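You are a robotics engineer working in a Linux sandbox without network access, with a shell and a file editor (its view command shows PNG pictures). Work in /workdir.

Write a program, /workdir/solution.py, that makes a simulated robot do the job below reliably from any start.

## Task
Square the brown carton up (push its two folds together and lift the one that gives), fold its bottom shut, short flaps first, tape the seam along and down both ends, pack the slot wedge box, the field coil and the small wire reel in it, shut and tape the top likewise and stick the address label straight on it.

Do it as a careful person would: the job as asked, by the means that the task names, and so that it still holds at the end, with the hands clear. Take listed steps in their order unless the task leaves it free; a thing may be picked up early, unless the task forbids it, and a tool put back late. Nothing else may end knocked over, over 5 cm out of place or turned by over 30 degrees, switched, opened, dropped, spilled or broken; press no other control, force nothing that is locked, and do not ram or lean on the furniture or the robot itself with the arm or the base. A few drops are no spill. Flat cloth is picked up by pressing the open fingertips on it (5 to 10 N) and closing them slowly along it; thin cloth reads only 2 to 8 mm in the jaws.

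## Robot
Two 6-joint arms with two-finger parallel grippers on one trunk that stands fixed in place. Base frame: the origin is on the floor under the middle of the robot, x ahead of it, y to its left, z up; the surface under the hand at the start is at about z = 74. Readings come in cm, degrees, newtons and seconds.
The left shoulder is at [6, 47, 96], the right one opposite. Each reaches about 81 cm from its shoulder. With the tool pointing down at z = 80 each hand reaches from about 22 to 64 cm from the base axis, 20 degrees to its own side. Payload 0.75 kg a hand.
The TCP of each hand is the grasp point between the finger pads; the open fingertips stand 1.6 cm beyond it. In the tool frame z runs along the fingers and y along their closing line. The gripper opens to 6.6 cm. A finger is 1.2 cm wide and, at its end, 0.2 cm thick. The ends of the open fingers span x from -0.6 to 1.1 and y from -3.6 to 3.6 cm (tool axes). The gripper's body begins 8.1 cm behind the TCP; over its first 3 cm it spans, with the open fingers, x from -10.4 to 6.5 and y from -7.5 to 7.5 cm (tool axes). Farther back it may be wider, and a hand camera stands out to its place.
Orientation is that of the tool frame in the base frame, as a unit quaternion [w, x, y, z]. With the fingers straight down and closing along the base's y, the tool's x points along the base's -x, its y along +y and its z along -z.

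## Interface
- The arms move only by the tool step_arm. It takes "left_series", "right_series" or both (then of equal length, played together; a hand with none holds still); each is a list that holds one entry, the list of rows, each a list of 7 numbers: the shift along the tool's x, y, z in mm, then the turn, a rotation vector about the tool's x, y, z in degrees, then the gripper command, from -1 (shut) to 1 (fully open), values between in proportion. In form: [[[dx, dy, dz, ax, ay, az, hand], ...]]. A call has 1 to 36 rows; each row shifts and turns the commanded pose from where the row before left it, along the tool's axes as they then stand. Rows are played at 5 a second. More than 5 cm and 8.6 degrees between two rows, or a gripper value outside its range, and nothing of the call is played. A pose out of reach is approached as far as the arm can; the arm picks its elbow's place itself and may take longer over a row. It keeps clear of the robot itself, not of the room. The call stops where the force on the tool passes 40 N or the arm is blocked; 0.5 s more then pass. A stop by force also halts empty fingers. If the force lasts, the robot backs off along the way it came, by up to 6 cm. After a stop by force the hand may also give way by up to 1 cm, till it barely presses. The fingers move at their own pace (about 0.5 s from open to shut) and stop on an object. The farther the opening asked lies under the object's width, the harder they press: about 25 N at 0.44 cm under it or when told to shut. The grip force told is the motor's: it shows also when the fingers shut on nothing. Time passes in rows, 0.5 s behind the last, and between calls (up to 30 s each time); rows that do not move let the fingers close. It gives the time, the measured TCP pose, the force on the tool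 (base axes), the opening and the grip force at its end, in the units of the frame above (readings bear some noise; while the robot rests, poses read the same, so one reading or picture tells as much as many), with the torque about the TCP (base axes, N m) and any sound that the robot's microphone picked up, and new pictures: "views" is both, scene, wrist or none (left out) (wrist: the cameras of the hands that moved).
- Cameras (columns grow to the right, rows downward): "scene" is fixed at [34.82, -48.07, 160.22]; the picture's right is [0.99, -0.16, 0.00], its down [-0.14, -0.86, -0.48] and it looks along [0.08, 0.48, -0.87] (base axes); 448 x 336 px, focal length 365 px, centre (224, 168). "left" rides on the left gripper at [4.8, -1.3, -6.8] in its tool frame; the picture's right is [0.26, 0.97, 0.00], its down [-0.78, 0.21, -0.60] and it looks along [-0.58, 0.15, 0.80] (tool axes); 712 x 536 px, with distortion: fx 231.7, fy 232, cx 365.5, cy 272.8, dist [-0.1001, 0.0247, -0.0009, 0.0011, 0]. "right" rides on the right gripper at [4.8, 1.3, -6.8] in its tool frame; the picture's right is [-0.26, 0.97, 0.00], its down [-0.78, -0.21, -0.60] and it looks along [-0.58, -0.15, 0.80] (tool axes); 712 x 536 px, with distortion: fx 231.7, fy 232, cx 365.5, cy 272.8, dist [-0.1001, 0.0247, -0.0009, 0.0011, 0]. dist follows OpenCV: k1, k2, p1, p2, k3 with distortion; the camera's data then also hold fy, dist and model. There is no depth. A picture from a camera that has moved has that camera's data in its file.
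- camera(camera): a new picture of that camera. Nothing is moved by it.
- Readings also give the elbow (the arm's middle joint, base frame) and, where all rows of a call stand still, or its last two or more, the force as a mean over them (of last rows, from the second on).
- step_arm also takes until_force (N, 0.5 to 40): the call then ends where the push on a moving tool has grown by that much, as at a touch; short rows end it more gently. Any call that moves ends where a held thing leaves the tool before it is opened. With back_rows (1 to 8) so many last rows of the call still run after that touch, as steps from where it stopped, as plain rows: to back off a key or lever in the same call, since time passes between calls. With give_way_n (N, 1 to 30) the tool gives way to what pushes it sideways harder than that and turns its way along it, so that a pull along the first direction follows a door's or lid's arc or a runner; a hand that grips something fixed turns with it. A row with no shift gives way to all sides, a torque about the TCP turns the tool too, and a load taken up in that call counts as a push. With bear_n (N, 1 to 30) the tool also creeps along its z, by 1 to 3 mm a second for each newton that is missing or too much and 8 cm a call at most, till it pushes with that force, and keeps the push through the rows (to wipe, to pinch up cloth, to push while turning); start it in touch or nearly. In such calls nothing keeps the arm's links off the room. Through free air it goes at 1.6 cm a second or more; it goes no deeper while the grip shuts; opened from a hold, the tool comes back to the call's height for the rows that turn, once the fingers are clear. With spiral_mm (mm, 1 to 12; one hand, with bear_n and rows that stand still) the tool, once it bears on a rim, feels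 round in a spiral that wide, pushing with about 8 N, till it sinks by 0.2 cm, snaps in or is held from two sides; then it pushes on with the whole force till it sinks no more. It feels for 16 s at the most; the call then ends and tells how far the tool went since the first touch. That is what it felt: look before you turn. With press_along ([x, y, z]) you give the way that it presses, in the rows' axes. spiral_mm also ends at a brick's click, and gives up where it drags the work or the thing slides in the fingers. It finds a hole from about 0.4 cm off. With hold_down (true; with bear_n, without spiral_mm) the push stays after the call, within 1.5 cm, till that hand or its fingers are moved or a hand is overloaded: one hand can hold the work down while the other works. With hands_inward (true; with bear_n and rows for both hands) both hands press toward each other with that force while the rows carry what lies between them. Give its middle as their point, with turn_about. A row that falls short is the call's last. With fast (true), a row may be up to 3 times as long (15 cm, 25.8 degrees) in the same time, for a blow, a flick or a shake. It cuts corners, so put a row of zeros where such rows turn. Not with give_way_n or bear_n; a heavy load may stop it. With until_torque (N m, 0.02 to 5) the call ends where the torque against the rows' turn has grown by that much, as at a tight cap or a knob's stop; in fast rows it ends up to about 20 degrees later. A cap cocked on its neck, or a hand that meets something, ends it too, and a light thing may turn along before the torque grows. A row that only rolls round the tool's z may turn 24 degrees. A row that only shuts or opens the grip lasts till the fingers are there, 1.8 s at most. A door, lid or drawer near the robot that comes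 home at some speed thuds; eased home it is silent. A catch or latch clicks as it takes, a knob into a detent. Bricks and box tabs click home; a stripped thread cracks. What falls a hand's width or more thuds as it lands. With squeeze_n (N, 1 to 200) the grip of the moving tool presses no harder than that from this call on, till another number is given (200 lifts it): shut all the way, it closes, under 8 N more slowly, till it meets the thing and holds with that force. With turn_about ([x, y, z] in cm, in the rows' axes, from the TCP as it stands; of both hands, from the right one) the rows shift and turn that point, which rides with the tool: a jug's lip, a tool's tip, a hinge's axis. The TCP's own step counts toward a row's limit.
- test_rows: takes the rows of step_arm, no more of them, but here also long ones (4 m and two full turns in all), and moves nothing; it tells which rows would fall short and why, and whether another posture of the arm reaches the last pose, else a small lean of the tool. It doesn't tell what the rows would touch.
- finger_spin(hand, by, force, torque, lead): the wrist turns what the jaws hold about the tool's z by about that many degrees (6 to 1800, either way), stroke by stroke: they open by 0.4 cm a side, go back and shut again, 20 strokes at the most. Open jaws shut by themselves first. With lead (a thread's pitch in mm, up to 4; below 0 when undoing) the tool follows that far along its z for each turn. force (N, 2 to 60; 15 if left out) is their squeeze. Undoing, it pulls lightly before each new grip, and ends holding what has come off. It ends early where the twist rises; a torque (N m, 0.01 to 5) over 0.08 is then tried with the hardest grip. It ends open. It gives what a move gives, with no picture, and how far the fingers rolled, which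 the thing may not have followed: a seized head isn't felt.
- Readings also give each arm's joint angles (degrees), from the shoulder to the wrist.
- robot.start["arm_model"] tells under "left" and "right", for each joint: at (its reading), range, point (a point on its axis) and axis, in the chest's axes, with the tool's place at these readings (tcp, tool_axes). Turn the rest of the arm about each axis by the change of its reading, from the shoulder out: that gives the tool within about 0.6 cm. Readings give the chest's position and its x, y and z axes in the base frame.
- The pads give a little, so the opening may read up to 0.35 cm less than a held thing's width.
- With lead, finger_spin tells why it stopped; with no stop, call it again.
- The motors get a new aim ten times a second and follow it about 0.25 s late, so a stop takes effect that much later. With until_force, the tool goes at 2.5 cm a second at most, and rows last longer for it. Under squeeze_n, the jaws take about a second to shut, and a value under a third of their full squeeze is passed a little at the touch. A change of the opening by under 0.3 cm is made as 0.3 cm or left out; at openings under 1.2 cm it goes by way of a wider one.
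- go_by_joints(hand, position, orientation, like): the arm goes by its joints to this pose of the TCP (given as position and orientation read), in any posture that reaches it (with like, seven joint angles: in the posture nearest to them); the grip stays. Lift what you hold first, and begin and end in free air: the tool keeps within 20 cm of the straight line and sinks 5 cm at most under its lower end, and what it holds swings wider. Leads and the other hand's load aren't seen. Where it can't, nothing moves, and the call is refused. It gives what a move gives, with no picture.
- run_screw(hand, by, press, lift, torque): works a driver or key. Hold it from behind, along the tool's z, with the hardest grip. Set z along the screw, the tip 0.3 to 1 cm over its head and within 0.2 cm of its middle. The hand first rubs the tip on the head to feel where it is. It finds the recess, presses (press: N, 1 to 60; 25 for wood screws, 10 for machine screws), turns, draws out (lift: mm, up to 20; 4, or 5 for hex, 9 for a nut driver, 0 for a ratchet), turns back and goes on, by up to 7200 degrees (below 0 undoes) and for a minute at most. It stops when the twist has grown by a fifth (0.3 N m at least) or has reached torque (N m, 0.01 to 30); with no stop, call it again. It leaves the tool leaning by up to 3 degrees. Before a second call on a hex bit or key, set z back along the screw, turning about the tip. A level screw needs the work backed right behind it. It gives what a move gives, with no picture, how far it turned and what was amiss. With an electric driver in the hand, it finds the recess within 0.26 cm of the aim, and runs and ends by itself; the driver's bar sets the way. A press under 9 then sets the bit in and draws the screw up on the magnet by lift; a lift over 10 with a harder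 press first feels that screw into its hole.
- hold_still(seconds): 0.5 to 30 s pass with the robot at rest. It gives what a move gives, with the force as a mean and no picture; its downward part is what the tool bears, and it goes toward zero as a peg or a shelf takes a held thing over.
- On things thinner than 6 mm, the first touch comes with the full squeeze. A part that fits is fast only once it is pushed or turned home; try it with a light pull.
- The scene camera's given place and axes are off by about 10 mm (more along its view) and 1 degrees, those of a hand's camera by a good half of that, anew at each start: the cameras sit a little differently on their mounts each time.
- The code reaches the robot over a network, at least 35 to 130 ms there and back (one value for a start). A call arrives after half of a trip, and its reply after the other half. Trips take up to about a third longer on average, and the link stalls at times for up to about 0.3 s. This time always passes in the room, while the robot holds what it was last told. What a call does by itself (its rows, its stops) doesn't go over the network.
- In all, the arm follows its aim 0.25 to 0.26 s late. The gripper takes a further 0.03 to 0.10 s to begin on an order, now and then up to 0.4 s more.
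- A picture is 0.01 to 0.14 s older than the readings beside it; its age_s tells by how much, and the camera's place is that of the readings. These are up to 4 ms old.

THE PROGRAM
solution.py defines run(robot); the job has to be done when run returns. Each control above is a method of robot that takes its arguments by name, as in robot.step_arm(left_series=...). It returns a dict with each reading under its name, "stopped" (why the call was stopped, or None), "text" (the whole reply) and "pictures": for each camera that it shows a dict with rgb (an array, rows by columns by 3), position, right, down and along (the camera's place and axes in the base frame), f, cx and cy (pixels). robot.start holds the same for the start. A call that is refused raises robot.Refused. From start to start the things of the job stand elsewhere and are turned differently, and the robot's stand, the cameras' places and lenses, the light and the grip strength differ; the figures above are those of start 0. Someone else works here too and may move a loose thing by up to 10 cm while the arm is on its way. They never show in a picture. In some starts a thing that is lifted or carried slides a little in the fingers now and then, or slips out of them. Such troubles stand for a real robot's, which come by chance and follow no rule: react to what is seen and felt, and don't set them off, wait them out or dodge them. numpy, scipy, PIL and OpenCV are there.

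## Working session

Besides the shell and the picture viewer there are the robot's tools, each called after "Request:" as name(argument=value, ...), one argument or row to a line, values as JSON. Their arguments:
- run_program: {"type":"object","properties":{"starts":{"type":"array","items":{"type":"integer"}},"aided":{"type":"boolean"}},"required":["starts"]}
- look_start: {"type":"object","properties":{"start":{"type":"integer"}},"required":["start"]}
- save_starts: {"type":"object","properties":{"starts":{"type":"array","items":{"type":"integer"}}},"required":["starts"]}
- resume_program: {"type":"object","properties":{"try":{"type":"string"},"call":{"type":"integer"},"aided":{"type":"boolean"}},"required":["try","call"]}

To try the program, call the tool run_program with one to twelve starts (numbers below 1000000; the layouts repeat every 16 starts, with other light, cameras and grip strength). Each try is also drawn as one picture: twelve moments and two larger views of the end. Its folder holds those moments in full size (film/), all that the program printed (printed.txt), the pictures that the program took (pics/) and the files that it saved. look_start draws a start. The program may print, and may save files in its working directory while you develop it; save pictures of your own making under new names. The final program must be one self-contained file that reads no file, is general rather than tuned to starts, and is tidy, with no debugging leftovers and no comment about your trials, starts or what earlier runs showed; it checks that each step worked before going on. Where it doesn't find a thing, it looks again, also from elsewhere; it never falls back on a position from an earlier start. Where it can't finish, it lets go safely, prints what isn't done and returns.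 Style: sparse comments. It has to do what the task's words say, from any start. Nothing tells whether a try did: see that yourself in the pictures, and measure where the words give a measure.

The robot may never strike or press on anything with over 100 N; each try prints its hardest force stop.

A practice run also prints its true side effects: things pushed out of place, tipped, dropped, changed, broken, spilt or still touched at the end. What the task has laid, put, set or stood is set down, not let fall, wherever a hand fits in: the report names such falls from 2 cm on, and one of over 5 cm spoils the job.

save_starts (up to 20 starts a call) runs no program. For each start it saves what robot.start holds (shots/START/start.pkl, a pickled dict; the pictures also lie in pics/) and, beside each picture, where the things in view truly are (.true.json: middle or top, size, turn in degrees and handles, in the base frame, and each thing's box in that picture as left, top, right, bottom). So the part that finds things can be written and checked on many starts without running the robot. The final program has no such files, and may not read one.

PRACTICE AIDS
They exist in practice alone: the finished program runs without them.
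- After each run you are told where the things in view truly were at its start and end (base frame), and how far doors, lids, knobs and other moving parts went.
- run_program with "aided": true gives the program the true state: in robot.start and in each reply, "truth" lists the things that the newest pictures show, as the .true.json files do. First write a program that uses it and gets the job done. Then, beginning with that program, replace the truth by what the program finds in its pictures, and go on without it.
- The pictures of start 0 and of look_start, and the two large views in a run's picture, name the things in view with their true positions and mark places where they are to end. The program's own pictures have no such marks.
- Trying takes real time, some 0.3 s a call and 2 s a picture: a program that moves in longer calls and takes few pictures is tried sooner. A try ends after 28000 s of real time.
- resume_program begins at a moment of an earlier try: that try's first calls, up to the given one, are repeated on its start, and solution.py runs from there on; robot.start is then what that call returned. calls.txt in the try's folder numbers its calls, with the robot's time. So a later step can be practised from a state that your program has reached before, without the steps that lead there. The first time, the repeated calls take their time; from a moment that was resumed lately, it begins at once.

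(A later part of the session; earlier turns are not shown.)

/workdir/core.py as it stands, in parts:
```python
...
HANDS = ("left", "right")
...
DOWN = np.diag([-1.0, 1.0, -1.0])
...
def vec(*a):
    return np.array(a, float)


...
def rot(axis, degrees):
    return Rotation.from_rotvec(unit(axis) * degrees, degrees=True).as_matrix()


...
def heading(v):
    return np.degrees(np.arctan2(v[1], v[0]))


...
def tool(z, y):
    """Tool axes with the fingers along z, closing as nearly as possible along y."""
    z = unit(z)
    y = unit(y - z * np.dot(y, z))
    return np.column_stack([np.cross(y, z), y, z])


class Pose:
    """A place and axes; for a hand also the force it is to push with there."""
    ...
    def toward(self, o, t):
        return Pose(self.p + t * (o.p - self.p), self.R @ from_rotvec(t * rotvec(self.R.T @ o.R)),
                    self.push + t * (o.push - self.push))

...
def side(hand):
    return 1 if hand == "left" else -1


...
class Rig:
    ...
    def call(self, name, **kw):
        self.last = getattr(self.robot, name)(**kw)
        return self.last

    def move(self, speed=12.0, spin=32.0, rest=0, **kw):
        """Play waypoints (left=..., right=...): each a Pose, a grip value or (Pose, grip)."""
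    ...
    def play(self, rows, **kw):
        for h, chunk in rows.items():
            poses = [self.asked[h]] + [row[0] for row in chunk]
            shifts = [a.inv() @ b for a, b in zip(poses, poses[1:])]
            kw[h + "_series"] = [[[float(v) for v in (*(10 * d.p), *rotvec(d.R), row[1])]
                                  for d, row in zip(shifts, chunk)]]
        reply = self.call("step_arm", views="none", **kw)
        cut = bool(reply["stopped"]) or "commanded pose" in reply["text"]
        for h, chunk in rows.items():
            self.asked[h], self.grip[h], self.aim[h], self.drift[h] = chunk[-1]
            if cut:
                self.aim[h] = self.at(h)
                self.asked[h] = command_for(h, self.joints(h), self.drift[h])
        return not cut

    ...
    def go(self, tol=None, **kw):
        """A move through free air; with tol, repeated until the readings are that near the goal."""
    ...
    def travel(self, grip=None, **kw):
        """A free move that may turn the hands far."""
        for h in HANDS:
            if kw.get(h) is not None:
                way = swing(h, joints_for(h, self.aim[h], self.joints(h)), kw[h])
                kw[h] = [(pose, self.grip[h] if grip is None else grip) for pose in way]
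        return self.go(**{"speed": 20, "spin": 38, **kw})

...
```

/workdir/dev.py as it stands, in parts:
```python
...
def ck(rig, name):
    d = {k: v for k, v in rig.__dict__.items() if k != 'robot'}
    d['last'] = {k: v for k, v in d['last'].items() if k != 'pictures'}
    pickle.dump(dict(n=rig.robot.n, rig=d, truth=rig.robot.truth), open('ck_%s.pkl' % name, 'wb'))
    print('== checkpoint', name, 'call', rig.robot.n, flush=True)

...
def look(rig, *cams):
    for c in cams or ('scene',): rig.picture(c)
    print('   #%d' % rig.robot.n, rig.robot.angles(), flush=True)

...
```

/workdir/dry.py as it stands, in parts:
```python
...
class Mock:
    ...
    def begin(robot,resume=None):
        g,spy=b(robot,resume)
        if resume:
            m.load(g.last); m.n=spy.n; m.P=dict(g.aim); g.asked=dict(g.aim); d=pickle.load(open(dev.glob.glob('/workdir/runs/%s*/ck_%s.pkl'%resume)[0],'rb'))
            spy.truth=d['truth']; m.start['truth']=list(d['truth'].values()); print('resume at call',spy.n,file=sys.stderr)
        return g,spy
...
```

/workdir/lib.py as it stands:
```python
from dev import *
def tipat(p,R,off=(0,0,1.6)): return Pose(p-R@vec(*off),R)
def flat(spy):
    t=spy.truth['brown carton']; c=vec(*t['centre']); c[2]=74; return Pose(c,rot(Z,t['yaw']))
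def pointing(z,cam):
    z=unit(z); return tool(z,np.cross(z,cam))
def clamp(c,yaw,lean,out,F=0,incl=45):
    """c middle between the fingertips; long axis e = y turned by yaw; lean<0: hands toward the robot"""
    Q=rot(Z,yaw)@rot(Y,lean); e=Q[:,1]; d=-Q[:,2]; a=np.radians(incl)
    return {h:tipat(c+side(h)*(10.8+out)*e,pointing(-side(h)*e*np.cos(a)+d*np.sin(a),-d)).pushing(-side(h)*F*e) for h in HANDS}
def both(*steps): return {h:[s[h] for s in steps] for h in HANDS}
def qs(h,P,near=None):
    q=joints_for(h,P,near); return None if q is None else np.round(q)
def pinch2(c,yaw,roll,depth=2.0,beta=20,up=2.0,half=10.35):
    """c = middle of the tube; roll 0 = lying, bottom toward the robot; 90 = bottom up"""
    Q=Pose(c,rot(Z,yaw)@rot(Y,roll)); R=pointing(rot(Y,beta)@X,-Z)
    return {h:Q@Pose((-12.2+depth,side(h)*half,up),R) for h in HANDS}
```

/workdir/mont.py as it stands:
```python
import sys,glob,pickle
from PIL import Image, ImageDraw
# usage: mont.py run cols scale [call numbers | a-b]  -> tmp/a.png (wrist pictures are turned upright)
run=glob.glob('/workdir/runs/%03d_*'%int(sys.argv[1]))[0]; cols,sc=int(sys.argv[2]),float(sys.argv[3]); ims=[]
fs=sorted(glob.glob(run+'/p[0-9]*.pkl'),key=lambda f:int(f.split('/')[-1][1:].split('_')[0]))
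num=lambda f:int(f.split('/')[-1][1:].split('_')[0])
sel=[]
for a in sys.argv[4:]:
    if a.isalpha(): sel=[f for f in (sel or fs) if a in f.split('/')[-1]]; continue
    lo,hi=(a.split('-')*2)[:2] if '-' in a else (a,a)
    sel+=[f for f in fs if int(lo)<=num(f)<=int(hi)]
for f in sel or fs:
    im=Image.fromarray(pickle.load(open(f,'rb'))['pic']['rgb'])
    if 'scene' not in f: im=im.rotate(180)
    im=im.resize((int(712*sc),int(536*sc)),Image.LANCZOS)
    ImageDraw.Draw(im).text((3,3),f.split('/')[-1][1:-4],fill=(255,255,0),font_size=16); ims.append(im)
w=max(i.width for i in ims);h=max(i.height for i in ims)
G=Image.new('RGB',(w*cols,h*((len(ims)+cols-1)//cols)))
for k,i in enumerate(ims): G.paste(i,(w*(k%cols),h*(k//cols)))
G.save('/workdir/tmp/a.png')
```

View /workdir/tmp/a.png

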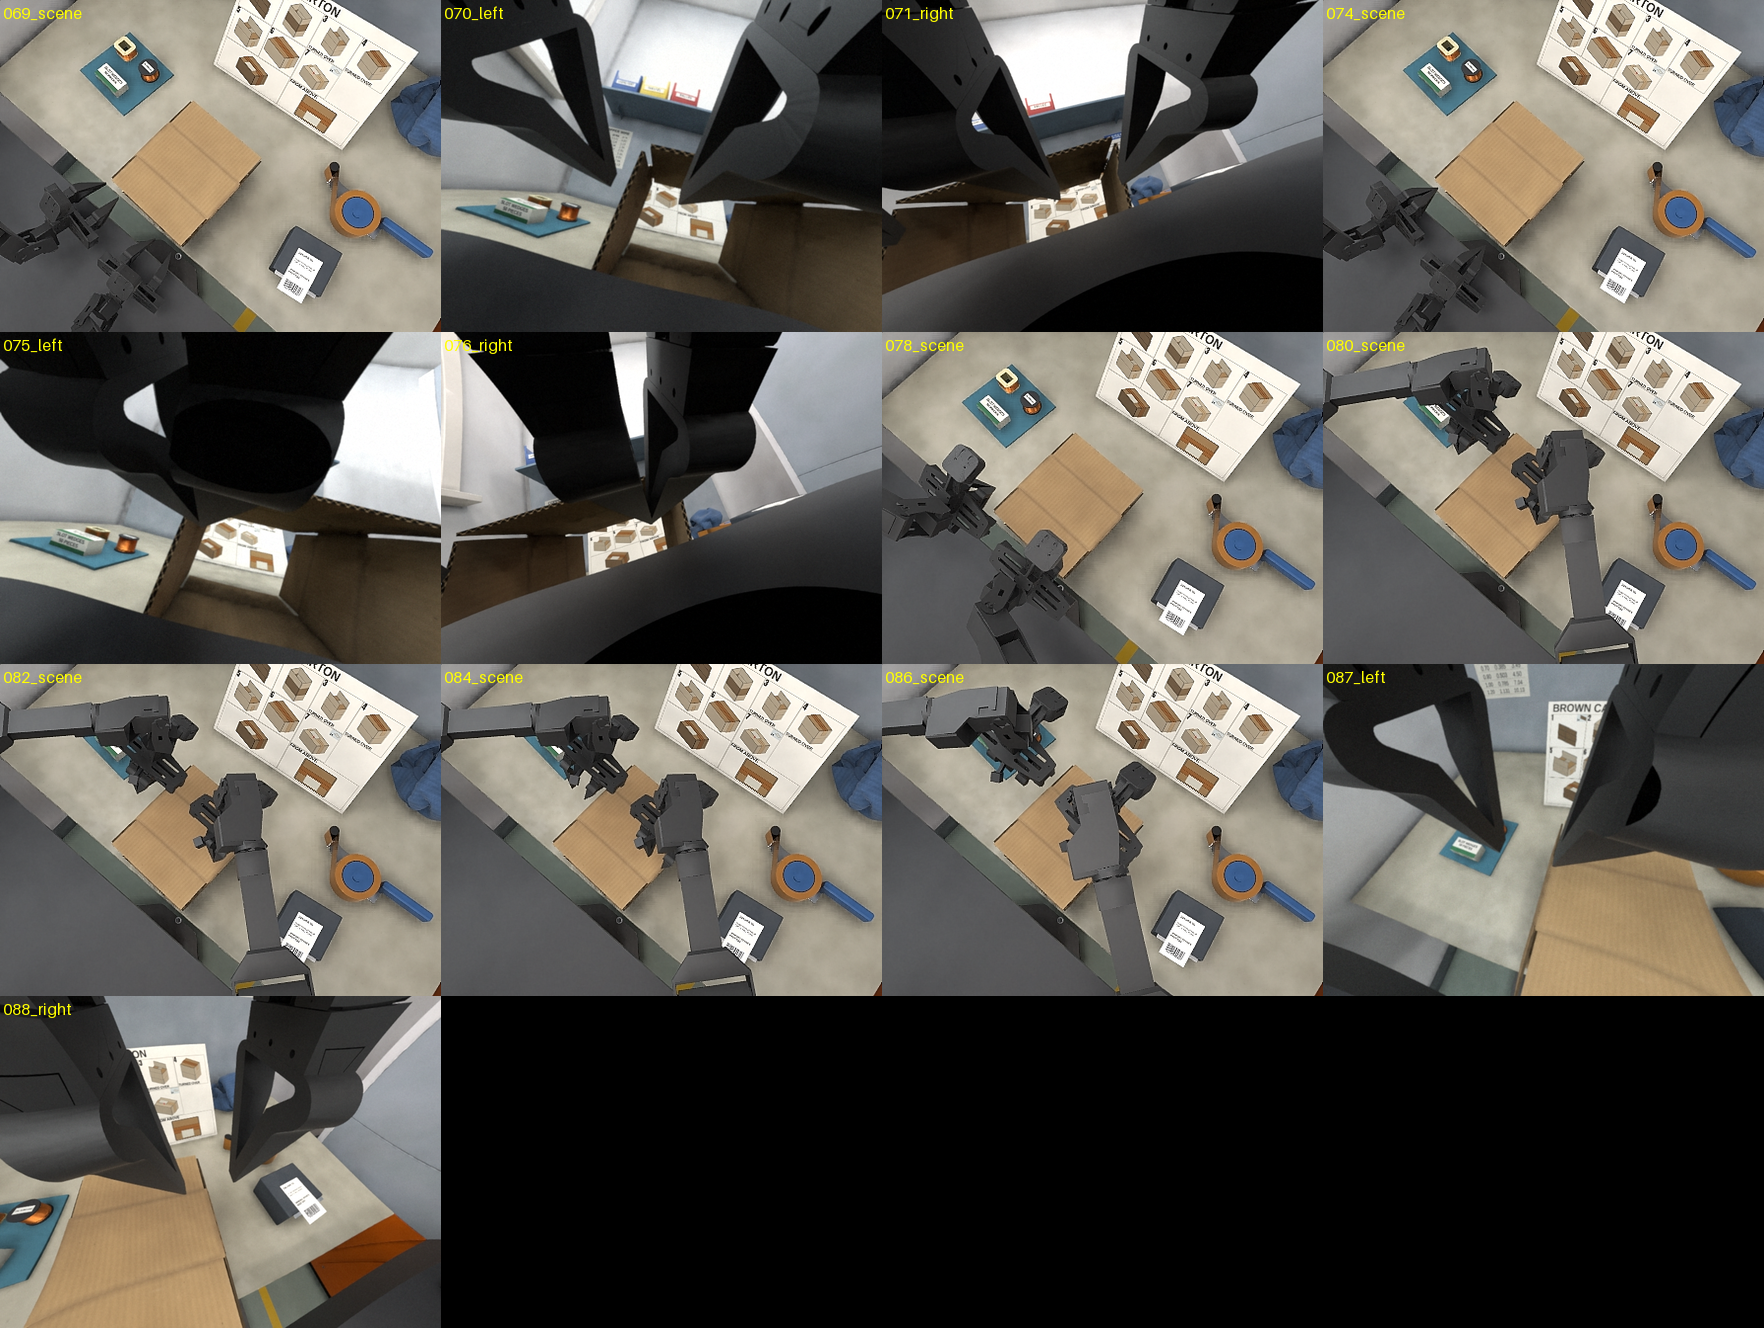

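```bash
cd /workdir && python3 - <<'EOF'
s=open('core.py').read()
s=s.replace('''or "commanded pose" in reply["text"]''','''or "commanded pose" in reply["text"] or "out of reach" in reply["text"]''')
open('core.py','w').write(s)
s=open('lib.py').read()
s=s.replace("depth=2.0,beta=20,up=2.0","depth=1.3,beta=35,up=2.0")
open('lib.py','w').write(s)
EOF
cat > exp.py <<'EOF'
from lib import *
def back(P,d): return {h:p.back(d) for h,p in P.items()}
def run(robot):
    g,spy=begin(robot,('019','b'))
    c=vec(36.4,.7,81.6); yaw=-3
    g.travel(grip=0.3,**back(pinch2(c+8*Z,yaw,10),7)); 
    g.go(**back(pinch2(c,yaw,0),5),tol=.2); look(g,'scene','left','right')
    g.move(**pinch2(c,yaw,0),speed=5)
    g.move(left=-1.,right=-1.,rest=2); look(g,'scene'); ck(g,'a')
    c2=vec(33,0,74+12.5+3)
    g.move(**both(pinch2(c+3*Z,yaw,0),pinch2(c2+3*X,0,10),pinch2(c2+2*X,0,30)),speed=8); look(g)
    g.move(**both(*[pinch2(c2,0,a) for a in (45,60,75,90)]),speed=8); look(g)
    g.move(**pinch2(c2-3*Z,0,90),speed=4); look(g)
    g.move(left=0.,right=0.,rest=2); look(g)
    g.go(**pinch2(c2+3*Z,0,90,beta=0)); look(g,'scene','left','right')
    ck(g,'b')
EOF
python3 dry.py 8
```

```text
dry ok: calls 83 rows 73resume at call 63
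```

Request:
resume_program(
  try="019_start8",
  call=63,
  aided=true,
)

```text
start 8: the program ran to its end; ended at 87 s after 22 calls; force stops 0; side effects: none; picture: runs/021_start8/film.png
truly, at the start (base frame, cm): brown carton middle [46.4, 6.7, 74.2], turned -86.0 degrees; slot wedge box middle [42.7, 32.4, 76.1], turned -86.0 degrees; brown carton inside top [42.0, 6.4, 81.8], turned -86.0 degrees; field coil middle [51.3, 37.8, 76.2], turned -86.0 degrees; small wire reel middle [52.0, 28.0, 76.5], turned -86.0 degrees; address label middle [35.3, -33.2, 81.5], turned -82.0 degrees; packing board middle [47.5, 32.7, 74.3], turned -86.0 degrees; brown carton back bottom flap middle [38.6, -8.8, 75.1], turned to 0.0 degrees (shut 90.0, open 0.0); brown carton back wall middle [47.5, -8.2, 75.1], turned to 178.0 degrees (shut 90.0, open 0.0); brown carton front bottom flap middle [37.6, 6.1, 74.2], turned to 0.0 degrees (shut 90.0, open 0.0); brown carton left bottom flap middle [37.8, 9.2, 74.8], turned to 0.0 degrees (shut 90.0, open 0.0); brown carton left wall middle [46.2, 9.8, 74.8], turned to 2.0 degrees (shut 90.0, open 0.0); label feeder middle [38.6, -32.7, 77.7], turned -82.0 degrees; brown carton back top flap middle [56.4, -7.6, 75.1], turned to 0.0 degrees (shut 90.0, open 0.0); brown carton left top flap middle [54.7, 10.4, 74.8], turned to 0.0 degrees (shut 90.0, open 0.0); brown carton front top flap middle [55.3, 7.4, 74.2], turned to 0.0 degrees (shut 90.0, open 0.0)
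truly, at the end (base frame, cm): brown carton middle [27.2, -1.7, 86.6], turned -79.0 degrees; slot wedge box middle [44.6, 35.0, 76.1], turned -96.0 degrees; brown carton inside top [34.7, -0.3, 91.1], turned -79.0 degrees; field coil middle [54.0, 38.8, 76.2], turned -96.0 degrees; small wire reel middle [53.0, 29.1, 76.5], turned -97.0 degrees; address label middle [35.3, -33.2, 81.5], turned -82.0 degrees; brown carton right bottom flap middle [36.9, -12.3, 95.1], turned to -3.1 degrees (shut 90.0, open 0.0); brown carton left bottom flap middle [32.9, 9.0, 95.1], turned to -1.5 degrees (shut 90.0, open 0.0); brown carton back bottom flap middle [42.6, -1.5, 95.5], turned to -0.6 degrees (shut 90.0, open 0.0); brown carton front bottom flap middle [27.3, -1.7, 95.5], turned to 1.0 degrees (shut 90.0, open 0.0); brown carton right wall middle [36.9, -12.1, 86.6], turned to 79.7 degrees (shut 90.0, open 0.0); brown carton left wall middle [32.9, 8.9, 86.6], turned to 79.7 degrees (shut 90.0, open 0.0); brown carton back wall middle [42.6, -1.5, 86.6], turned to 100.3 degrees (shut 90.0, open 0.0); brown carton right top flap middle [36.9, -12.0, 78.2], turned to 1.3 degrees (shut 90.0, open 0.0); brown carton left top flap middle [32.9, 8.9, 78.2], turned to 0.5 degrees (shut 90.0, open 0.0); brown carton back top flap middle [42.6, -1.5, 77.8], turned to -0.1 degrees (shut 90.0, open 0.0)
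truly, parts that move: brown carton back bottom flap turns from 90 (shut) to 0 (open) degrees: 0 at the start, -0.6 to 0 on the way, -0.6 at the end; brown carton back wall turns from 90 (shut) to 0 (open) degrees: 178 at the start, 86.7 to 178 on the way, 100.3 at the end; brown carton front bottom flap turns from 90 (shut) to 0 (open) degrees: 0 at the start, 0 to 1.1 on the way, 1 at the end; brown carton left bottom flap turns from 90 (shut) to 0 (open) degrees: 0 at the start, -4.6 to 3.3 on the way, -1.5 at the end; brown carton left wall turns from 90 (shut) to 0 (open) degrees: 2 at the start, 2 to 93.3 on the way, 79.7 at the end; brown carton back top flap turns from 90 (shut) to 0 (open) degrees: 0 at the start, -0.2 to 0 on the way, -0.1 at the end; brown carton left top flap turns from 90 (shut) to 0 (open) degrees: 0 at the start, 0 to 0.5 on the way, 0.5 at the end; brown carton front top flap turns from 90 (shut) to 0 (open) degrees: 0 at the start, 0 to 1.7 on the way, 1.7 at the end
#64 mv t=70.5 | L[21.4 11.7 98.3] F[-0 -1 4] w4.3 | R[20.4 -8.6 98.3] F[1 2 4] w4.3
#65 mv t=72.1 | L[22.1 12.1 86.5] F[-0 -2 3] w4.3 | R[21.0 -8.9 86.4] F[-0 2 5] w4.3
#66 mv t=72.8 | L[22.0 11.7 86.4] F[1 8 2] w4.3
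#67 mv t=73.6 | R[20.9 -8.9 86.3] F[1 -5 2] w4.3
   #70 baw=97.5 frbf=1.1 lew=82.5 ribf=1.4 ritf=1.3 riw=82.5 | carton [36.4 1.5 74.2] yaw -93 tilt 0
#71 mv t=75.3 | L[25.3 11.5 83.9] F[-1 7 4] w4.3 | R[24.2 -9.1 84.1] F[-1 2 5] w4.3 left hand out of reach, approached as far as the arm can: row 5 (row 5: the arm would meet the robot's body; short by 0.6 cm and 0.0 degrees) right hand out of reach, approached as far as the arm can: row 5 (row 5: the arm would meet the robot's body; short by 0.9 cm and 0.0 degrees)
#72 mv t=76.4 | L[25.5 11.5 83.9] F[-0 9 6] w0.2 | R[24.3 -9.2 84.0] F[0 -0 4] w0.0
   #73 baw=91 frbf=1.1 lebf=2 lew=89 ritf=1.3 riw=89 | carton [35.2 -2.3 74.3] yaw -99 tilt 1
== checkpoint a call 73
#74 mv t=79.3 | L[26.7 10.4 96.8] F[1 -1 -8] w0.2 | R[26.7 -10.3 96.6] F[2 2 -7] w0.0
   #75 baw=86.7 frbf=1.1 lebf=-2.3 lew=93.3 ritf=1.3 riw=93.3 | carton [31.9 0.0 81.3] yaw -92 tilt 29
#76 mv t=82.5 | L[35.3 10.4 100.4] F[-15 12 -6] w0.2 | R[35.1 -10.3 100.5] F[-17 -16 -6] w0.0
   #77 baw=104.3 frbf=1 lebf=-1.1 lew=75.7 ribf=-1.5 ritf=1.3 riw=75.7 | carton [27.2 1.0 87.5] yaw -76 tilt 88
#78 mv t=84.0 | L[35.1 10.4 98.5] F[12 -9 14] w0.2 | R[34.9 -10.1 97.6] F[18 18 5] w0.0
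   #79 baw=104.7 frbf=1 lebf=3.3 lew=75.3 ribf=-16.5 ritf=1.3 riw=75.3 | carton [27.0 0.6 86.6] yaw -76 tilt 90
#80 mv t=85.4 | L[35.3 10.3 98.3] F[5 -4 5] w3.4 | R[34.9 -10.1 97.6] F[9 11 3] w3.3
   #81 baw=103.3 frbf=1 frtf=1.7 lebf=-4.6 lew=76.7 ribf=-11.3 ritf=1.3 riw=76.7 | carton [27.1 -1.6 86.8] yaw -77 tilt 90
#82 mv t=87.2 | L[35.2 10.2 103.3] F[11 -14 4] w3.3 | R[35.0 -10.0 103.2] F[12 16 6] w3.3
   #85 baw=100.3 frbf=1 lebf=-1.5 lew=79.7 ribf=-3.1 ritf=1.3 riw=79.7 | carton [27.2 -1.7 86.6] yaw -79 tilt 90
== checkpoint b call 85
```

```bash
cd /workdir && python3 mont.py 21 4 0.55 && echo ok
```

```text
ok
```

View /workdir/tmp/a.png

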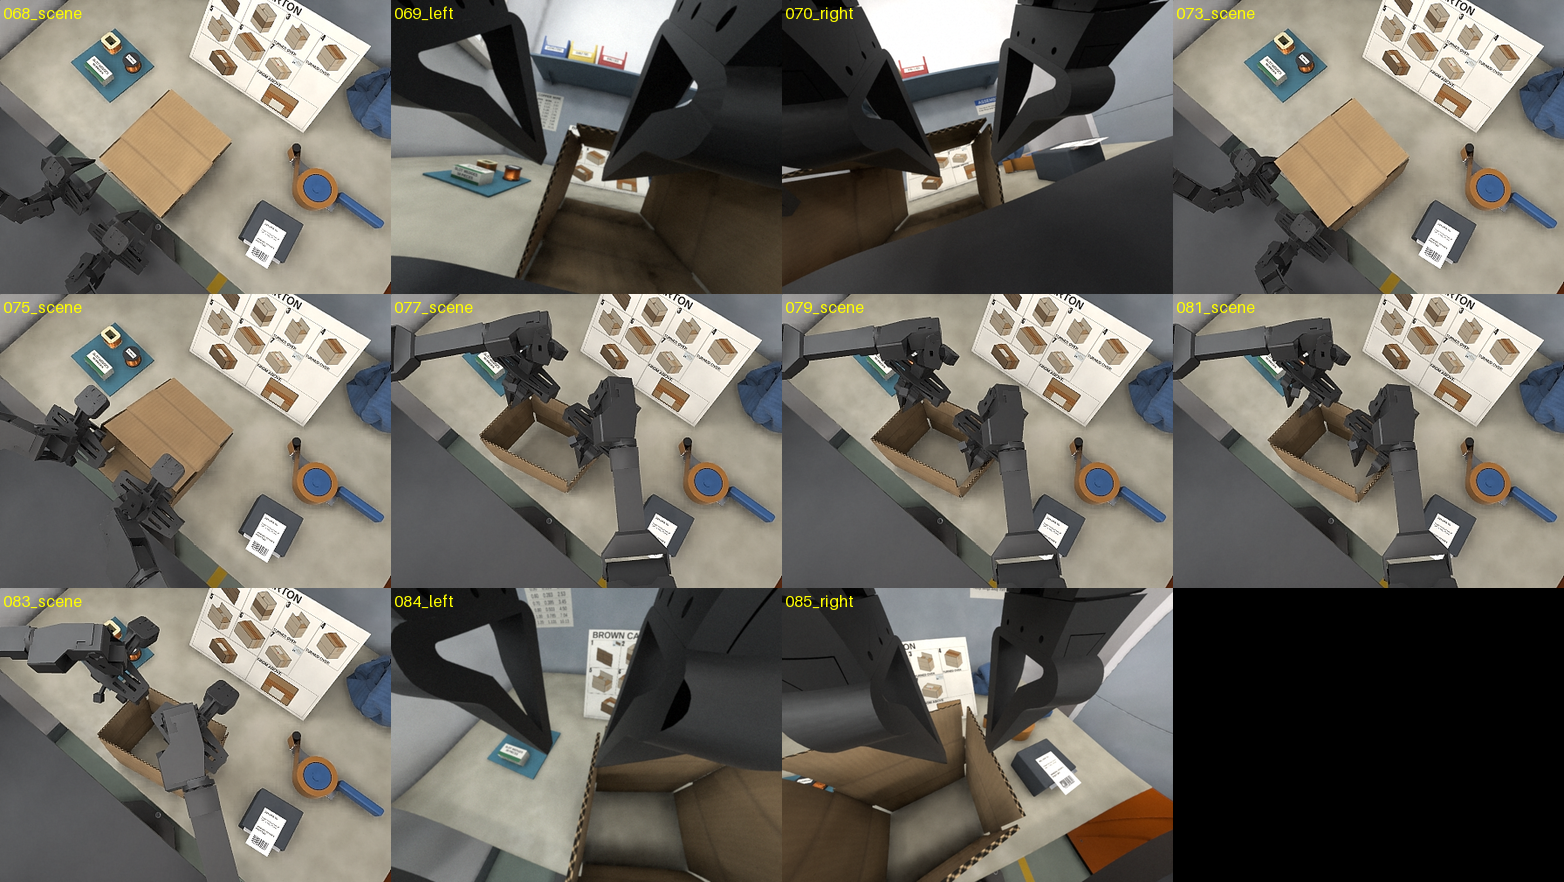

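```bash
cd /workdir
cat > exp.py <<'EOF'
from lib import *
def run(robot):
    g,spy=begin(robot,('021','b'))
    T=spy.truth; H={h:vec(*T[h+' wall']['centre'][:2],91.7) for h in HANDS}
    def tip(h,a,r=4.8,off=.4):
        s=side(h); d=rot(X,s*a)@Z; n=rot(X,s*a)@(s*Y)
        return tipat(H[h]+r*d+off*n,rot(X,-s*25)@DOWN)
    def P(*a,**k): return {h:tip(h,*a,**k) for h in HANDS}
    g.go(left=-1.,right=-1.)
    g.go(**both(P(-20,10),P(-20,5)))
    for top in (45,95,135):
        g.move(**both(*[P(a) for a in np.arange(0 if top==45 else 30,top+1,5 if top==95 else 15)]),speed=6); look(g)
        g.move(**both(*[P(a) for a in np.linspace(top,-10,6)]),speed=10); look(g)
    g.call('hold_still',seconds=5); look(g)
    g.go(**{h:p+6*Z+side(h)*5*Y for h,p in P(-10).items()}); look(g,'scene','left','right')
    ck(g,'a')
EOF
python3 dry.py 8
```

```text
dry ok: calls 105 rows 76resume at call 85
```

Request:
resume_program(
  try="021_start8",
  call=85,
  aided=true,
)

```text
start 8: the program ran to its end; ended at 114 s after 20 calls; force stops 0; side effects: none; picture: runs/022_start8/film.png
truly, at the start (base frame, cm): brown carton middle [46.4, 6.7, 74.2], turned -86.0 degrees; slot wedge box middle [42.7, 32.4, 76.1], turned -86.0 degrees; brown carton inside top [42.0, 6.4, 81.8], turned -86.0 degrees; field coil middle [51.3, 37.8, 76.2], turned -86.0 degrees; small wire reel middle [52.0, 28.0, 76.5], turned -86.0 degrees; address label middle [35.3, -33.2, 81.5], turned -82.0 degrees; packing board middle [47.5, 32.7, 74.3], turned -86.0 degrees; brown carton back bottom flap middle [38.6, -8.8, 75.1], turned to 0.0 degrees (shut 90.0, open 0.0); brown carton back wall middle [47.5, -8.2, 75.1], turned to 178.0 degrees (shut 90.0, open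 0.0); brown carton front bottom flap middle [37.6, 6.1, 74.2], turned to 0.0 degrees (shut 90.0, open 0.0); brown carton left bottom flap middle [37.8, 9.2, 74.8], turned to 0.0 degrees (shut 90.0, open 0.0); brown carton left wall middle [46.2, 9.8, 74.8], turned to 2.0 degrees (shut 90.0, open 0.0); label feeder middle [38.6, -32.7, 77.7], turned -82.0 degrees; brown carton back top flap middle [56.4, -7.6, 75.1], turned to 0.0 degrees (shut 90.0, open 0.0); brown carton left top flap middle [54.7, 10.4, 74.8], turned to 0.0 degrees (shut 90.0, open 0.0); brown carton front top flap middle [55.3, 7.4, 74.2], turned to 0.0 degrees (shut 90.0, open 0.0)
truly, at the end (base frame, cm): brown carton middle [27.8, -2.9, 86.6], turned -73.0 degrees; slot wedge box middle [44.6, 35.0, 76.1], turned -96.0 degrees; brown carton inside top [35.1, -0.7, 91.1], turned -73.0 degrees; field coil middle [54.0, 38.8, 76.2], turned -96.0 degrees; small wire reel middle [53.0, 29.1, 76.5], turned -97.0 degrees; address label middle [35.3, -33.2, 81.5], turned -82.0 degrees; brown carton left bottom flap middle [33.0, 5.8, 92.8], turned to 66.9 degrees (shut 90.0, open 0.0); brown carton right bottom flap middle [37.4, -7.8, 92.9], turned to 66.3 degrees (shut 90.0, open 0.0); brown carton left wall middle [32.1, 9.2, 86.6], turned to 87.4 degrees (shut 90.0, open 0.0); brown carton right wall middle [38.3, -11.2, 86.6], turned to 87.4 degrees (shut 90.0, open 0.0); brown carton back bottom flap middle [42.8, 0.9, 95.5], turned to -1.4 degrees (shut 90.0, open 0.0); brown carton front bottom flap middle [27.7, -2.9, 95.5], turned to -1.4 degrees (shut 90.0, open 0.0); brown carton back wall middle [42.7, 0.9, 86.6], turned to 92.6 degrees (shut 90.0, open 0.0); brown carton left top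 flap middle [32.1, 9.2, 78.2], turned to 0.5 degrees (shut 90.0, open 0.0); brown carton right top flap middle [38.3, -11.2, 78.2], turned to 1.0 degrees (shut 90.0, open 0.0); label feeder middle [38.6, -32.7, 77.7], turned -82.0 degrees
truly, parts that move: brown carton back bottom flap turns from 90 (shut) to 0 (open) degrees: 0 at the start, -13.8 to 0 on the way, -1.4 at the end; brown carton back wall turns from 90 (shut) to 0 (open) degrees: 178 at the start, 86.7 to 178 on the way, 92.6 at the end; brown carton front bottom flap turns from 90 (shut) to 0 (open) degrees: 0 at the start, -13.3 to 1.1 on the way, -1.4 at the end; brown carton left bottom flap turns from 90 (shut) to 0 (open) degrees: 0 at the start, -4.6 to 129.9 on the way, 66.9 at the end; brown carton left wall turns from 90 (shut) to 0 (open) degrees: 2 at the start, 2 to 93.3 on the way, 87.4 at the end; brown carton back top flap turns from 90 (shut) to 0 (open) degrees: 0 at the start, -0.2 to 11.1 on the way, 11.1 at the end; brown carton left top flap turns from 90 (shut) to 0 (open) degrees: 0 at the start, 0 to 0.5 on the way, 0.5 at the end; brown carton front top flap turns from 90 (shut) to 0 (open) degrees: 0 at the start, 0 to 5.2 on the way, 2 at the end
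#86 mv t=88.7 | L[35.2 10.3 103.3] F[8 -11 2] w0.0 | R[35.0 -10.2 103.1] F[7 8 1] w0.0
#87 mv t=90.6 | L[33.0 11.7 97.9] F[1 0 4] w0.0 | R[37.0 -15.0 98.2] F[2 2 4] w0.0
#88 mv t=92.8 | L[33.7 7.3 97.2] F[-8 14 4] w0.0 | R[38.0 -10.6 97.2] F[-8 -14 3] w0.0
   #89 babf=-4.9 batf=3.5 baw=102.2 frbf=-5.5 lebf=34.2 lew=77.9 ribf=32 ritf=1.3 riw=77.8 | carton [28.1 -1.4 86.6] yaw -78 tilt 90
#90 mv t=94.6 | L[32.8 10.8 97.7] F[8 -10 -0] w0.0 | R[37.1 -13.9 97.7] F[11 10 1] w0.0
   #91 babf=-1.4 baw=100.3 frbf=-1.4 frtf=2 lebf=14.3 lew=79.7 ribf=13 ritf=1.3 riw=79.7 | carton [27.5 -1.5 86.6] yaw -78 tilt 90
#92 mv t=98.4 | L[35.1 5.9 95.2] F[2 10 23] w0.0 | R[38.8 -9.0 95.2] F[-0 -12 24] w0.0
   #93 babf=-13.8 batf=11.1 baw=97.9 frbf=-13.3 lebf=65.9 lew=82.1 ribf=66.5 ritf=1 riw=82.1 | carton [29.4 -2.0 86.6] yaw -76 tilt 90
#94 mv t=100.2 | L[33.0 10.8 97.8] F[8 -10 -1] w0.0 | R[37.1 -13.7 97.7] F[10 9 -2] w0.0
   #95 babf=-1.5 baw=94.6 frbf=-1.5 lebf=32 lew=85.4 ribf=32.4 ritf=1 riw=85.4 | carton [27.9 -2.5 86.6] yaw -75 tilt 90
#96 mv t=104.2 | L[33.0 5.8 90.5] F[2 -4 8] w0.0 | R[37.1 -8.6 90.7] F[3 2 9] w0.0
   #97 babf=-1.5 baw=93 frbf=-4.5 frtf=5.2 lebf=129.9 lew=87 ribf=128.4 ritf=1 riw=87 | carton [27.9 -3.0 86.6] yaw -72 tilt 90
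#98 mv t=107.1 | L[32.9 11.0 97.8] F[8 -9 1] w0.0 | R[37.1 -13.8 97.7] F[10 9 -1] w0.0
   #99 babf=-1.4 baw=92.6 frbf=-1.4 frtf=2 lebf=66.9 lew=87.4 ribf=66.3 ritf=1 riw=87.4 | carton [27.8 -2.9 86.6] yaw -73 tilt 90
#100 hold_still t=112.7
   #101 babf=-1.4 baw=92.6 frbf=-1.4 frtf=2 lebf=66.9 lew=87.4 ribf=66.3 ritf=1 riw=87.4 | carton [27.8 -2.9 86.6] yaw -73 tilt 90
#102 mv t=114.1 | L[32.9 15.9 103.9] F[1 -1 -6] w0.0 | R[37.1 -18.8 104.0] F[2 0 -7] w0.0
   #105 babf=-1.4 baw=92.6 frbf=-1.4 lebf=66.9 lew=87.4 ribf=66.3 ritf=1 riw=87.4 | carton [27.8 -2.9 86.6] yaw -73 tilt 90
== checkpoint a call 105
```

```bash
cd /workdir
cat >> lib.py <<'EOF'
ROLLER=vec(14.15,-5.05,0)
def gun_grip(gamma,at=-7.0,cam=1):
    """tool pose in the gun frame (a nose, b, c up)"""
    z=rot(Y,-gamma)@-Z
    return Pose((at,-1.67,0),pointing(z,-cam*X))
def gun_pose(p,e,tilt):
    """gun frame with the roller centre at p, travelling along e, handle tilted forward"""
    a=-(Z*np.cos(np.radians(tilt))+e*np.sin(np.radians(tilt))); c=np.cross(Z,e); R=np.column_stack([a,np.cross(c,a),c])
    return Pose(p-R@ROLLER,R)
EOF
python3 - <<'EOF'
from lib import *
for gam,cam in ((0,1),(25,1),(45,1)):
  print('gamma',gam,cam,'pick',[qs('right',Pose((x,y,76.9),rot(Z,w))@gun_grip(gam,cam=cam)) for x,y,w in ((57,-39,92),(55,-35,80))])
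  for phi in (120,135,150,165,180):
    for c in ((38,-2),):
      e=rot(Z,phi)@X; n=rot(Z,-90)@e; out=[]
      for top in (92,84.5):
        C=vec(*c,top)
        for s,dz,t in ((-11.8,-5,10),(0,1.2,20),(11.8,-5,42),(11.8,-5,0)):
            out.append(qs('right',gun_pose(C+s*e+dz*Z,e,t)@gun_grip(gam,cam=cam)))
      print(' ',phi,c,*['None' if q is None else ','.join('%d'%x for x in q) for q in out])
EOF
```

```text
gamma 0 1 pick [array([  1.,  49.,  69.,   0.,  62., -91.]), array([  6.,  43.,  81.,   0.,  56., -74.])]
  120 (38, -2) 51,3,121,-146,40,-37 72,12,97,-110,45,-83 87,48,56,-98,58,-116 76,22,95,-113,52,-55 51,14,126,-153,53,-27 72,18,104,-121,51,-67 87,54,59,-104,60,-106 76,30,99,-121,57,-43
  135 (38, -2) 41,7,117,173,34,-4 66,6,106,-134,30,-62 88,31,86,-115,50,-96 72,14,107,-135,40,-37 41,17,121,175,48,-7 66,13,112,-146,40,-47 88,39,88,-122,55,-84 72,23,111,-144,50,-25
  150 (38, -2) 35,14,107,137,39,26 58,3,110,175,23,-15 88,18,107,-138,44,-75 65,8,116,-171,34,-8 35,22,111,145,49,15 58,10,117,177,37,-17 88,28,110,-145,53,-65 65,18,120,-173,48,-5
  165 (38, -2) 31,23,93,114,50,45 49,3,109,129,34,26 82,7,125,-169,42,-50 56,6,119,149,39,25 31,30,97,122,55,33 49,10,116,141,43,10 82,19,127,-171,57,-47 56,16,123,156,52,16
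  180 (38, -2) 30,34,74,100,62,59 42,7,104,108,52,43 71,-1,136,154,48,-24 47,7,117,121,53,45 30,40,79,105,64,48 42,14,111,117,57,27 71,13,139,159,64,-32 47,17,121,128,61,32
gamma 25 1 pick [array([  -8.,   53.,   66.,   27.,   68., -112.]), array([  -4.,   43.,   86.,   32.,   53., -104.])]
  120 (38, -2) 52,0,108,-70,26,-111 73,16,76,-63,55,-127 None 74,19,82,-65,44,-100 52,6,116,-101,25,-77 73,18,87,-72,49,-111 None 74,23,90,-79,40,-82
  135 (38, -2) 44,3,104,-23,8,-167 69,8,88,-57,37,-136 92,38,61,-74,62,-134 71,11,94,-64,26,-107 44,9,112,-154,7,-35 69,11,98,-76,31,-114 92,42,68,-80,60,-122 71,16,102,-92,23,-77
  150 (38, -2) 38,10,95,58,19,105 63,2,95,-33,20,-166 93,20,91,-84,47,-123 65,5,103,-30,9,-149 38,15,103,99,16,62 63,6,105,-74,11,-123 93,27,96,-95,47,-106 65,10,110,-142,7,-36
  165 (38, -2) 34,18,83,64,37,94 55,0,97,32,19,123 91,5,113,-100,32,-111 57,2,106,64,18,110 34,23,91,81,33,73 55,4,108,76,10,78 91,13,119,-119,37,-88 57,8,114,109,17,62
  180 (38, -2) 33,30,65,63,54,92 47,2,95,59,37,89 84,-9,130,-138,16,-82 49,2,105,72,39,92 33,33,74,72,50,77 47,5,105,79,31,66 84,1,136,-159,30,-60 49,8,113,90,37,70
gamma 45 1 pick [array([ -14.,   60.,   60.,   44.,   79., -122.]), array([ -11.,   48.,   86.,   54.,   61., -125.])]
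  120 (38, -2) 51,6,90,-30,47,-150 71,27,48,-41,79,-148 None 71,25,63,-32,60,-131 51,9,101,-39,36,-138 71,25,66,-45,67,-137 None 71,26,75,-38,49,-121
  135 (38, -2) 45,9,86,-11,40,-178 69,17,64,-35,64,-159 None 69,16,76,-22,48,-147 45,12,97,-16,27,-173 69,17,79,-40,52,-148 91,56,33,-58,82,-148 69,18,87,-29,36,-139
  150 (38, -2) 41,14,78,10,43,152 65,10,74,-23,52,-176 94,29,69,-59,67,-147 64,10,84,-5,41,-173 41,17,89,14,29,147 65,11,88,-29,39,-168 94,32,77,-64,61,-135 64,13,95,-7,27,-171
  165 (38, -2) 38,23,65,25,52,131 60,6,79,-4,46,158 95,11,97,-63,50,-145 59,6,89,17,42,156 38,24,78,31,40,122 60,7,93,-5,32,159 95,16,104,-74,46,-129 59,9,100,24,29,147
  180 (38, -2) 37,34,47,33,66,118 53,5,81,18,49,129 92,-6,117,-64,33,-151 53,6,90,34,51,129 37,33,62,37,54,109 53,6,94,23,35,121 92,2,125,-89,30,-123 53,9,100,42,40,117
```

```bash
cd /workdir && cat >> lib.py <<'EOF'
def frame(c,phi):
    """box frame: x = travel e, y = toward the right hand (-n), z up"""
    return Pose(c,rot(Z,phi))
def box_now(spy):
    T=spy.truth; l,r=vec(*T['left wall']['centre']),vec(*T['right wall']['centre']); c=(l+r)/2; c[2]=0
    return frame(c,heading(l-r)%360)
def hand_R(h,lean_e=0,lean_n=0,across=True,flip=False):
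    """in the box frame: hand leaning toward +x by lean_e, toward its own side by lean_n"""
    R=tool(-Z,(-Y if across else side(h)*-X)*(-1 if flip else 1))
    return rot(X,side(h)*lean_n)@rot(Y,lean_e)@R
EOF
cat > exp.py <<'EOF'
from lib import *
def run(robot):
    g,spy=begin(robot,('022','a'))
    B=box_now(spy); print(B.p,heading(B.R[:,0]))
    def pin(B,z,t=0):
        return dict(left=B@Pose((4,-7.6,z),hand_R('left',30-15*t)),right=B@Pose((-4,7.6,z),hand_R('right',-15+15*t)))
    g.travel(grip=.2,**pin(B,103))
    g.move(**pin(B,97.8),speed=6); g.move(left=-1.,right=-1.,rest=2); look(g)
    E=frame((37,-2,0),165)
    g.move(**both(*[pin(B.toward(E,t),98.8,t) for t in np.linspace(0,1,6)],pin(E,97.8,1)),speed=6)
    g.move(left=.2,right=.2,rest=2); look(g)
    g.go(**pin(E,103,1)); look(g)
    ck(g,'a')
    B=box_now(spy); print(B.p,heading(B.R[:,0]))
    def tip(h,a,r=5,off=.5):
        s=-side(h); d=rot(X,s*a)@Z; n=rot(X,s*a)@(s*Y)
        return B@tipat(vec(4*side(h),s*7.4,91.9)+r*d+off*n,hand_R(h,0,30))
    def P(*a,**k): return {h:tip(h,*a,**k) for h in HANDS}
    g.go(left=(P(-20,10)['left'],-1.),right=(P(-20,10)['right'],-1.))
    g.go(**P(-15,5))
    for a in (0,10,20,30,45,60,75,90):
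        g.move(**P(a),speed=5); look(g)
    g.move(**both(*[P(a) for a in (70,50,30)]),speed=8); look(g)
    g.go(**{h:p+5*Z+side(h)*5*Y for h,p in P(30).items()}); look(g,'scene','left','right')
    ck(g,'b')
EOF
python3 dry.py 8
```

```text
resume at call 105
Traceback (most recent call last):
  File "/workdir/dry.py", line 56, in <module>
    with contextlib.redirect_stdout(io.StringIO() if len(sys.argv)<3 else sys.stdout): exp.run(m)
                                                                                       ~~~~~~~^^^
  File "/workdir/exp.py", line 19, in run
    g.go(left=(P(-20,10)['left'],-1.),right=(P(-20,10)['right'],-1.))
    ~~~~^^^^^^^^^^^^^^^^^^^^^^^^^^^^^^^^^^^^^^^^^^^^^^^^^^^^^^^^^^^^^
  File "/workdir/core.py", line 281, in go
    done = self.move(**kw)
  File "/workdir/core.py", line 232, in move
    rows = {h: self.compensate(h, steps[h] + [now[h]] * rest) for h in ways}
               ~~~~~~~~~~~~~~~^^^^^^^^^^^^^^^^^^^^^^^^^^^^^^^
  File "/workdir/core.py", line 247, in compensate
    raise Failed(f"the {hand} hand cannot reach {np.round(pose.p)}")
core.Failed: the left hand cannot reach [ 43.   6. 103.]
```

```bash
cd /workdir && cat >> lib.py <<'EOF'
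DRY='dry' in sys.argv[0]
EOF
sed -i "s/    B=box_now(spy); print(B.p,heading(B.R\[:,0\]))\n    def tip/XX/" exp.py && python3 - <<'EOF'
s=open('/workdir/exp.py').read()
s=s.replace("""    ck(g,'a')
    B=box_now(spy)""","""    ck(g,'a')
    B=E if DRY else box_now(spy)""").replace("hand_R(h,0,30))","hand_R(h,0,30))")
open('/workdir/exp.py','w').write(s)
EOF
python3 dry.py 8
```

```text
dry ok: calls 138 rows 69resume at call 105
```

Request:
resume_program(
  try="022_start8",
  call=105,
  aided=true,
)

```text
start 8: the program ran to its end; ended at 142 s after 33 calls; force stops 1, the hardest at 42 N; side effects: pk carton front bottom is still touched; picture: runs/023_start8/film.png
truly, at the start (base frame, cm): brown carton middle [46.4, 6.7, 74.2], turned -86.0 degrees; slot wedge box middle [42.7, 32.4, 76.1], turned -86.0 degrees; brown carton inside top [42.0, 6.4, 81.8], turned -86.0 degrees; field coil middle [51.3, 37.8, 76.2], turned -86.0 degrees; small wire reel middle [52.0, 28.0, 76.5], turned -86.0 degrees; address label middle [35.3, -33.2, 81.5], turned -82.0 degrees; packing board middle [47.5, 32.7, 74.3], turned -86.0 degrees; brown carton back bottom flap middle [38.6, -8.8, 75.1], turned to 0.0 degrees (shut 90.0, open 0.0); brown carton back wall middle [47.5, -8.2, 75.1], turned to 178.0 degrees (shut 90.0, open 0.0); brown carton front bottom flap middle [37.6, 6.1, 74.2], turned to 0.0 degrees (shut 90.0, open 0.0); brown carton left bottom flap middle [37.8, 9.2, 74.8], turned to 0.0 degrees (shut 90.0, open 0.0); brown carton left wall middle [46.2, 9.8, 74.8], turned to 2.0 degrees (shut 90.0, open 0.0); label feeder middle [38.6, -32.7, 77.7], turned -82.0 degrees; brown carton back top flap middle [56.4, -7.6, 75.1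], turned to 0.0 degrees (shut 90.0, open 0.0); brown carton left top flap middle [54.7, 10.4, 74.8], turned to 0.0 degrees (shut 90.0, open 0.0); brown carton front top flap middle [55.3, 7.4, 74.2], turned to 0.0 degrees (shut 90.0, open 0.0)
truly, at the end (base frame, cm): brown carton middle [36.5, -15.4, 93.0], turned 0.0 degrees; slot wedge box middle [44.6, 35.0, 76.1], turned -96.0 degrees; field coil middle [54.0, 38.8, 76.2], turned -96.0 degrees; small wire reel middle [53.0, 29.1, 76.5], turned -97.0 degrees; address label middle [35.3, -33.2, 81.5], turned -82.0 degrees; brown carton front bottom flap middle [36.8, -10.9, 100.7], turned to -1.1 degrees (shut 90.0, open 0.0); brown carton right bottom flap middle [43.7, -5.6, 94.2], turned to 65.7 degrees (shut 90.0, open 0.0); brown carton back bottom flap middle [36.5, 2.4, 92.9], turned to -0.4 degrees (shut 90.0, open 0.0); brown carton left bottom flap middle [29.3, -5.6, 94.7], turned to 66.3 degrees (shut 90.0, open 0.0); brown carton front top flap middle [36.2, -19.8, 85.3], turned to 0.4 degrees (shut 90.0, open 0.0); brown carton left wall middle [25.6, -8.7, 89.5], turned to 90.0 degrees (shut 90.0, open 0.0); brown carton back wall middle [36.1, -2.1, 85.2], turned to 90.0 degrees (shut 90.0, open 0.0); brown carton left top flap middle [25.4, -13.0, 82.2], turned to 0.4 degrees (shut 90.0, open 0.0); brown carton back top flap middle [35.8, -6.6, 77.6], turned to 1.1 degrees (shut 90.0, open 0.0); label feeder middle [38.6, -32.7, 77.7], turned -82.0 degrees; packing board middle [49.4, 34.6, 74.3], turned -97.0 degrees
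truly, parts that move: brown carton back bottom flap turns from 90 (shut) to 0 (open) degrees: 0 at the start, -13.8 to 6.8 on the way, -0.4 at the end; brown carton back wall turns from 90 (shut) to 0 (open) degrees: 178 at the start, 87.6 to 178 on the way, 90 at the end; brown carton front bottom flap turns from 90 (shut) to 0 (open) degrees: 0 at the start, -13.3 to 6.8 on the way, -1.1 at the end; brown carton left bottom flap turns from 90 (shut) to 0 (open) degrees: 0 at the start, -1.5 to 129.9 on the way, 66.3 at the end; brown carton left wall turns from 90 (shut) to 0 (open) degrees: 2 at the start, 2 to 92.4 on the way, 90 at the end; brown carton back top flap turns from 90 (shut) to 0 (open) degrees: 0 at the start, -0.3 to 11.1 on the way, 1.1 at the end; brown carton left top flap turns from 90 (shut) to 0 (open) degrees: 0 at the start, 0 to 0.5 on the way, 0.4 at the end; brown carton front top flap turns from 90 (shut) to 0 (open) degrees: 0 at the start, -0.5 to 5.2 on the way, 0.4 at the end
11 -9 1] w0.0 | R[37.7 -13.9 102.5] F[10 9 2] w0.0
#116 mv t=129.0 | L[36.0 9.3 98.1] F[1 -0 4] w0.0 | R[38.1 -11.8 98.0] F[2 0 6] w0.0
#117 mv t=129.9 | L[35.9 8.2 98.3] F[-9 8 -2] w0.0 | R[38.8 -10.8 98.2] F[-9 -9 -3] w0.0
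   #118 babf=1.2 baw=92.3 frbf=1.2 frtf=1.2 lebf=66.6 lew=87.7 ribf=66 riw=87.7 | carton [35.1 -8.4 86.6] yaw -15 tilt 90
#119 mv t=130.8 | L[36.2 8.0 98.3] F[-9 12 -0] w0.0 | R[39.5 -10.4 98.2] F[-9 -12 0] w0.0
   #120 babf=4.5 baw=91 frbf=4.6 frtf=1.2 lebf=66.7 lew=89 ribf=66.1 riw=89 | carton [35.8 -8.4 86.6] yaw -14 tilt 90
#121 mv t=131.6 | L[36.4 7.7 98.2] F[-8 16 1] w0.0 | R[40.3 -10.3 98.2] F[-9 -16 -0] w0.0
   #122 babf=6.5 baw=90.1 frbf=6.6 lebf=66.8 lew=89.9 ribf=66.2 riw=89.9 | carton [36.6 -8.5 86.6] yaw -12 tilt 90
#123 mv t=132.4 | L[36.8 7.5 98.0] F[-10 21 4] w0.0 | R[41.4 -10.2 98.2] F[-10 -19 5] w0.0
   #124 babf=6.6 batf=2.2 baw=90.1 frbf=6.7 lebf=66.8 lew=89.9 ribf=66.3 riw=89.9 | carton [37.7 -8.6 86.6] yaw -9 tilt 90
#125 mv t=133.4 | L[37.1 7.0 97.5] F[-9 25 7] w0.0 | R[42.9 -10.3 98.2] F[-8 -23 11] w0.0
   #126 babf=6.7 batf=6.5 baw=90.1 frbf=6.8 lebf=66.9 lew=89.9 ribf=66.3 riw=89.9 | carton [39.2 -8.9 86.6] yaw -4 tilt 90
#127 mv t=134.4 | L[37.1 6.3 97.4] F[-11 30 14] w0.0 | R[44.5 -10.4 98.1] F[-10 -30 15] w0.0
   #128 babf=6.8 batf=10.4 baw=90.1 frbf=6.8 lebf=66.9 lew=89.9 ribf=66.4 riw=89.9 | carton [40.8 -9.4 86.6] yaw 3 tilt 90
#129 mv t=135.8 | L[37.1 5.5 97.5] F[3 -3 4] w0.0 | R[46.1 -11.0 97.0] F[7 2 -1] w0.0 stopped in row 2 (left hand): the force on the tool passed its limit at 42 N (the readings are from after the stop); the commanded pose is now the mea
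   #130 babf=6.1 batf=10 baw=89.8 frbf=4.6 lebf=66.9 lew=90.2 ribf=66.3 ritf=1 riw=90.2 | carton [42.4 -10.0 87.0] yaw 9 tilt 92
#131 mv t=138.4 | L[37.2 5.0 97.5] F[2 -1 2] w0.0 | R[46.1 -11.6 95.8] F[4 2 1] w0.0 stopped in row 9 (right hand): the arm was blocked; the commanded pose is now the measured one
   #132 babf=4.4 batf=7.2 baw=90.8 frbf=3.7 lebf=66.9 lew=89.2 ribf=66.2 ritf=1 riw=89.2 | carton [42.7 -10.3 86.7] yaw 11 tilt 90
#133 mv t=141.0 | L[36.2 6.8 98.4] F[7 -2 4] w0.0 | R[41.5 -10.7 97.2] F[16 2 -5] w0.0
   #134 babf=6.8 baw=90.1 frbf=6.5 lebf=67 lew=89.9 ribf=66.4 ritf=1 riw=89.9 | carton [38.4 -9.6 88.3] yaw -3 tilt 93
#135 mv t=142.2 | L[34.0 9.2 104.0] F[5 -10 0] w0.0 | R[37.2 -10.9 103.1] F[8 13 -1] w0.0
   #138 baw=90.4 frbf=-1.2 lebf=66.4 lew=89.6 ribf=65.8 | carton [36.2 -14.7 93.9] yaw -1 tilt 117
== checkpoint b call 138
```

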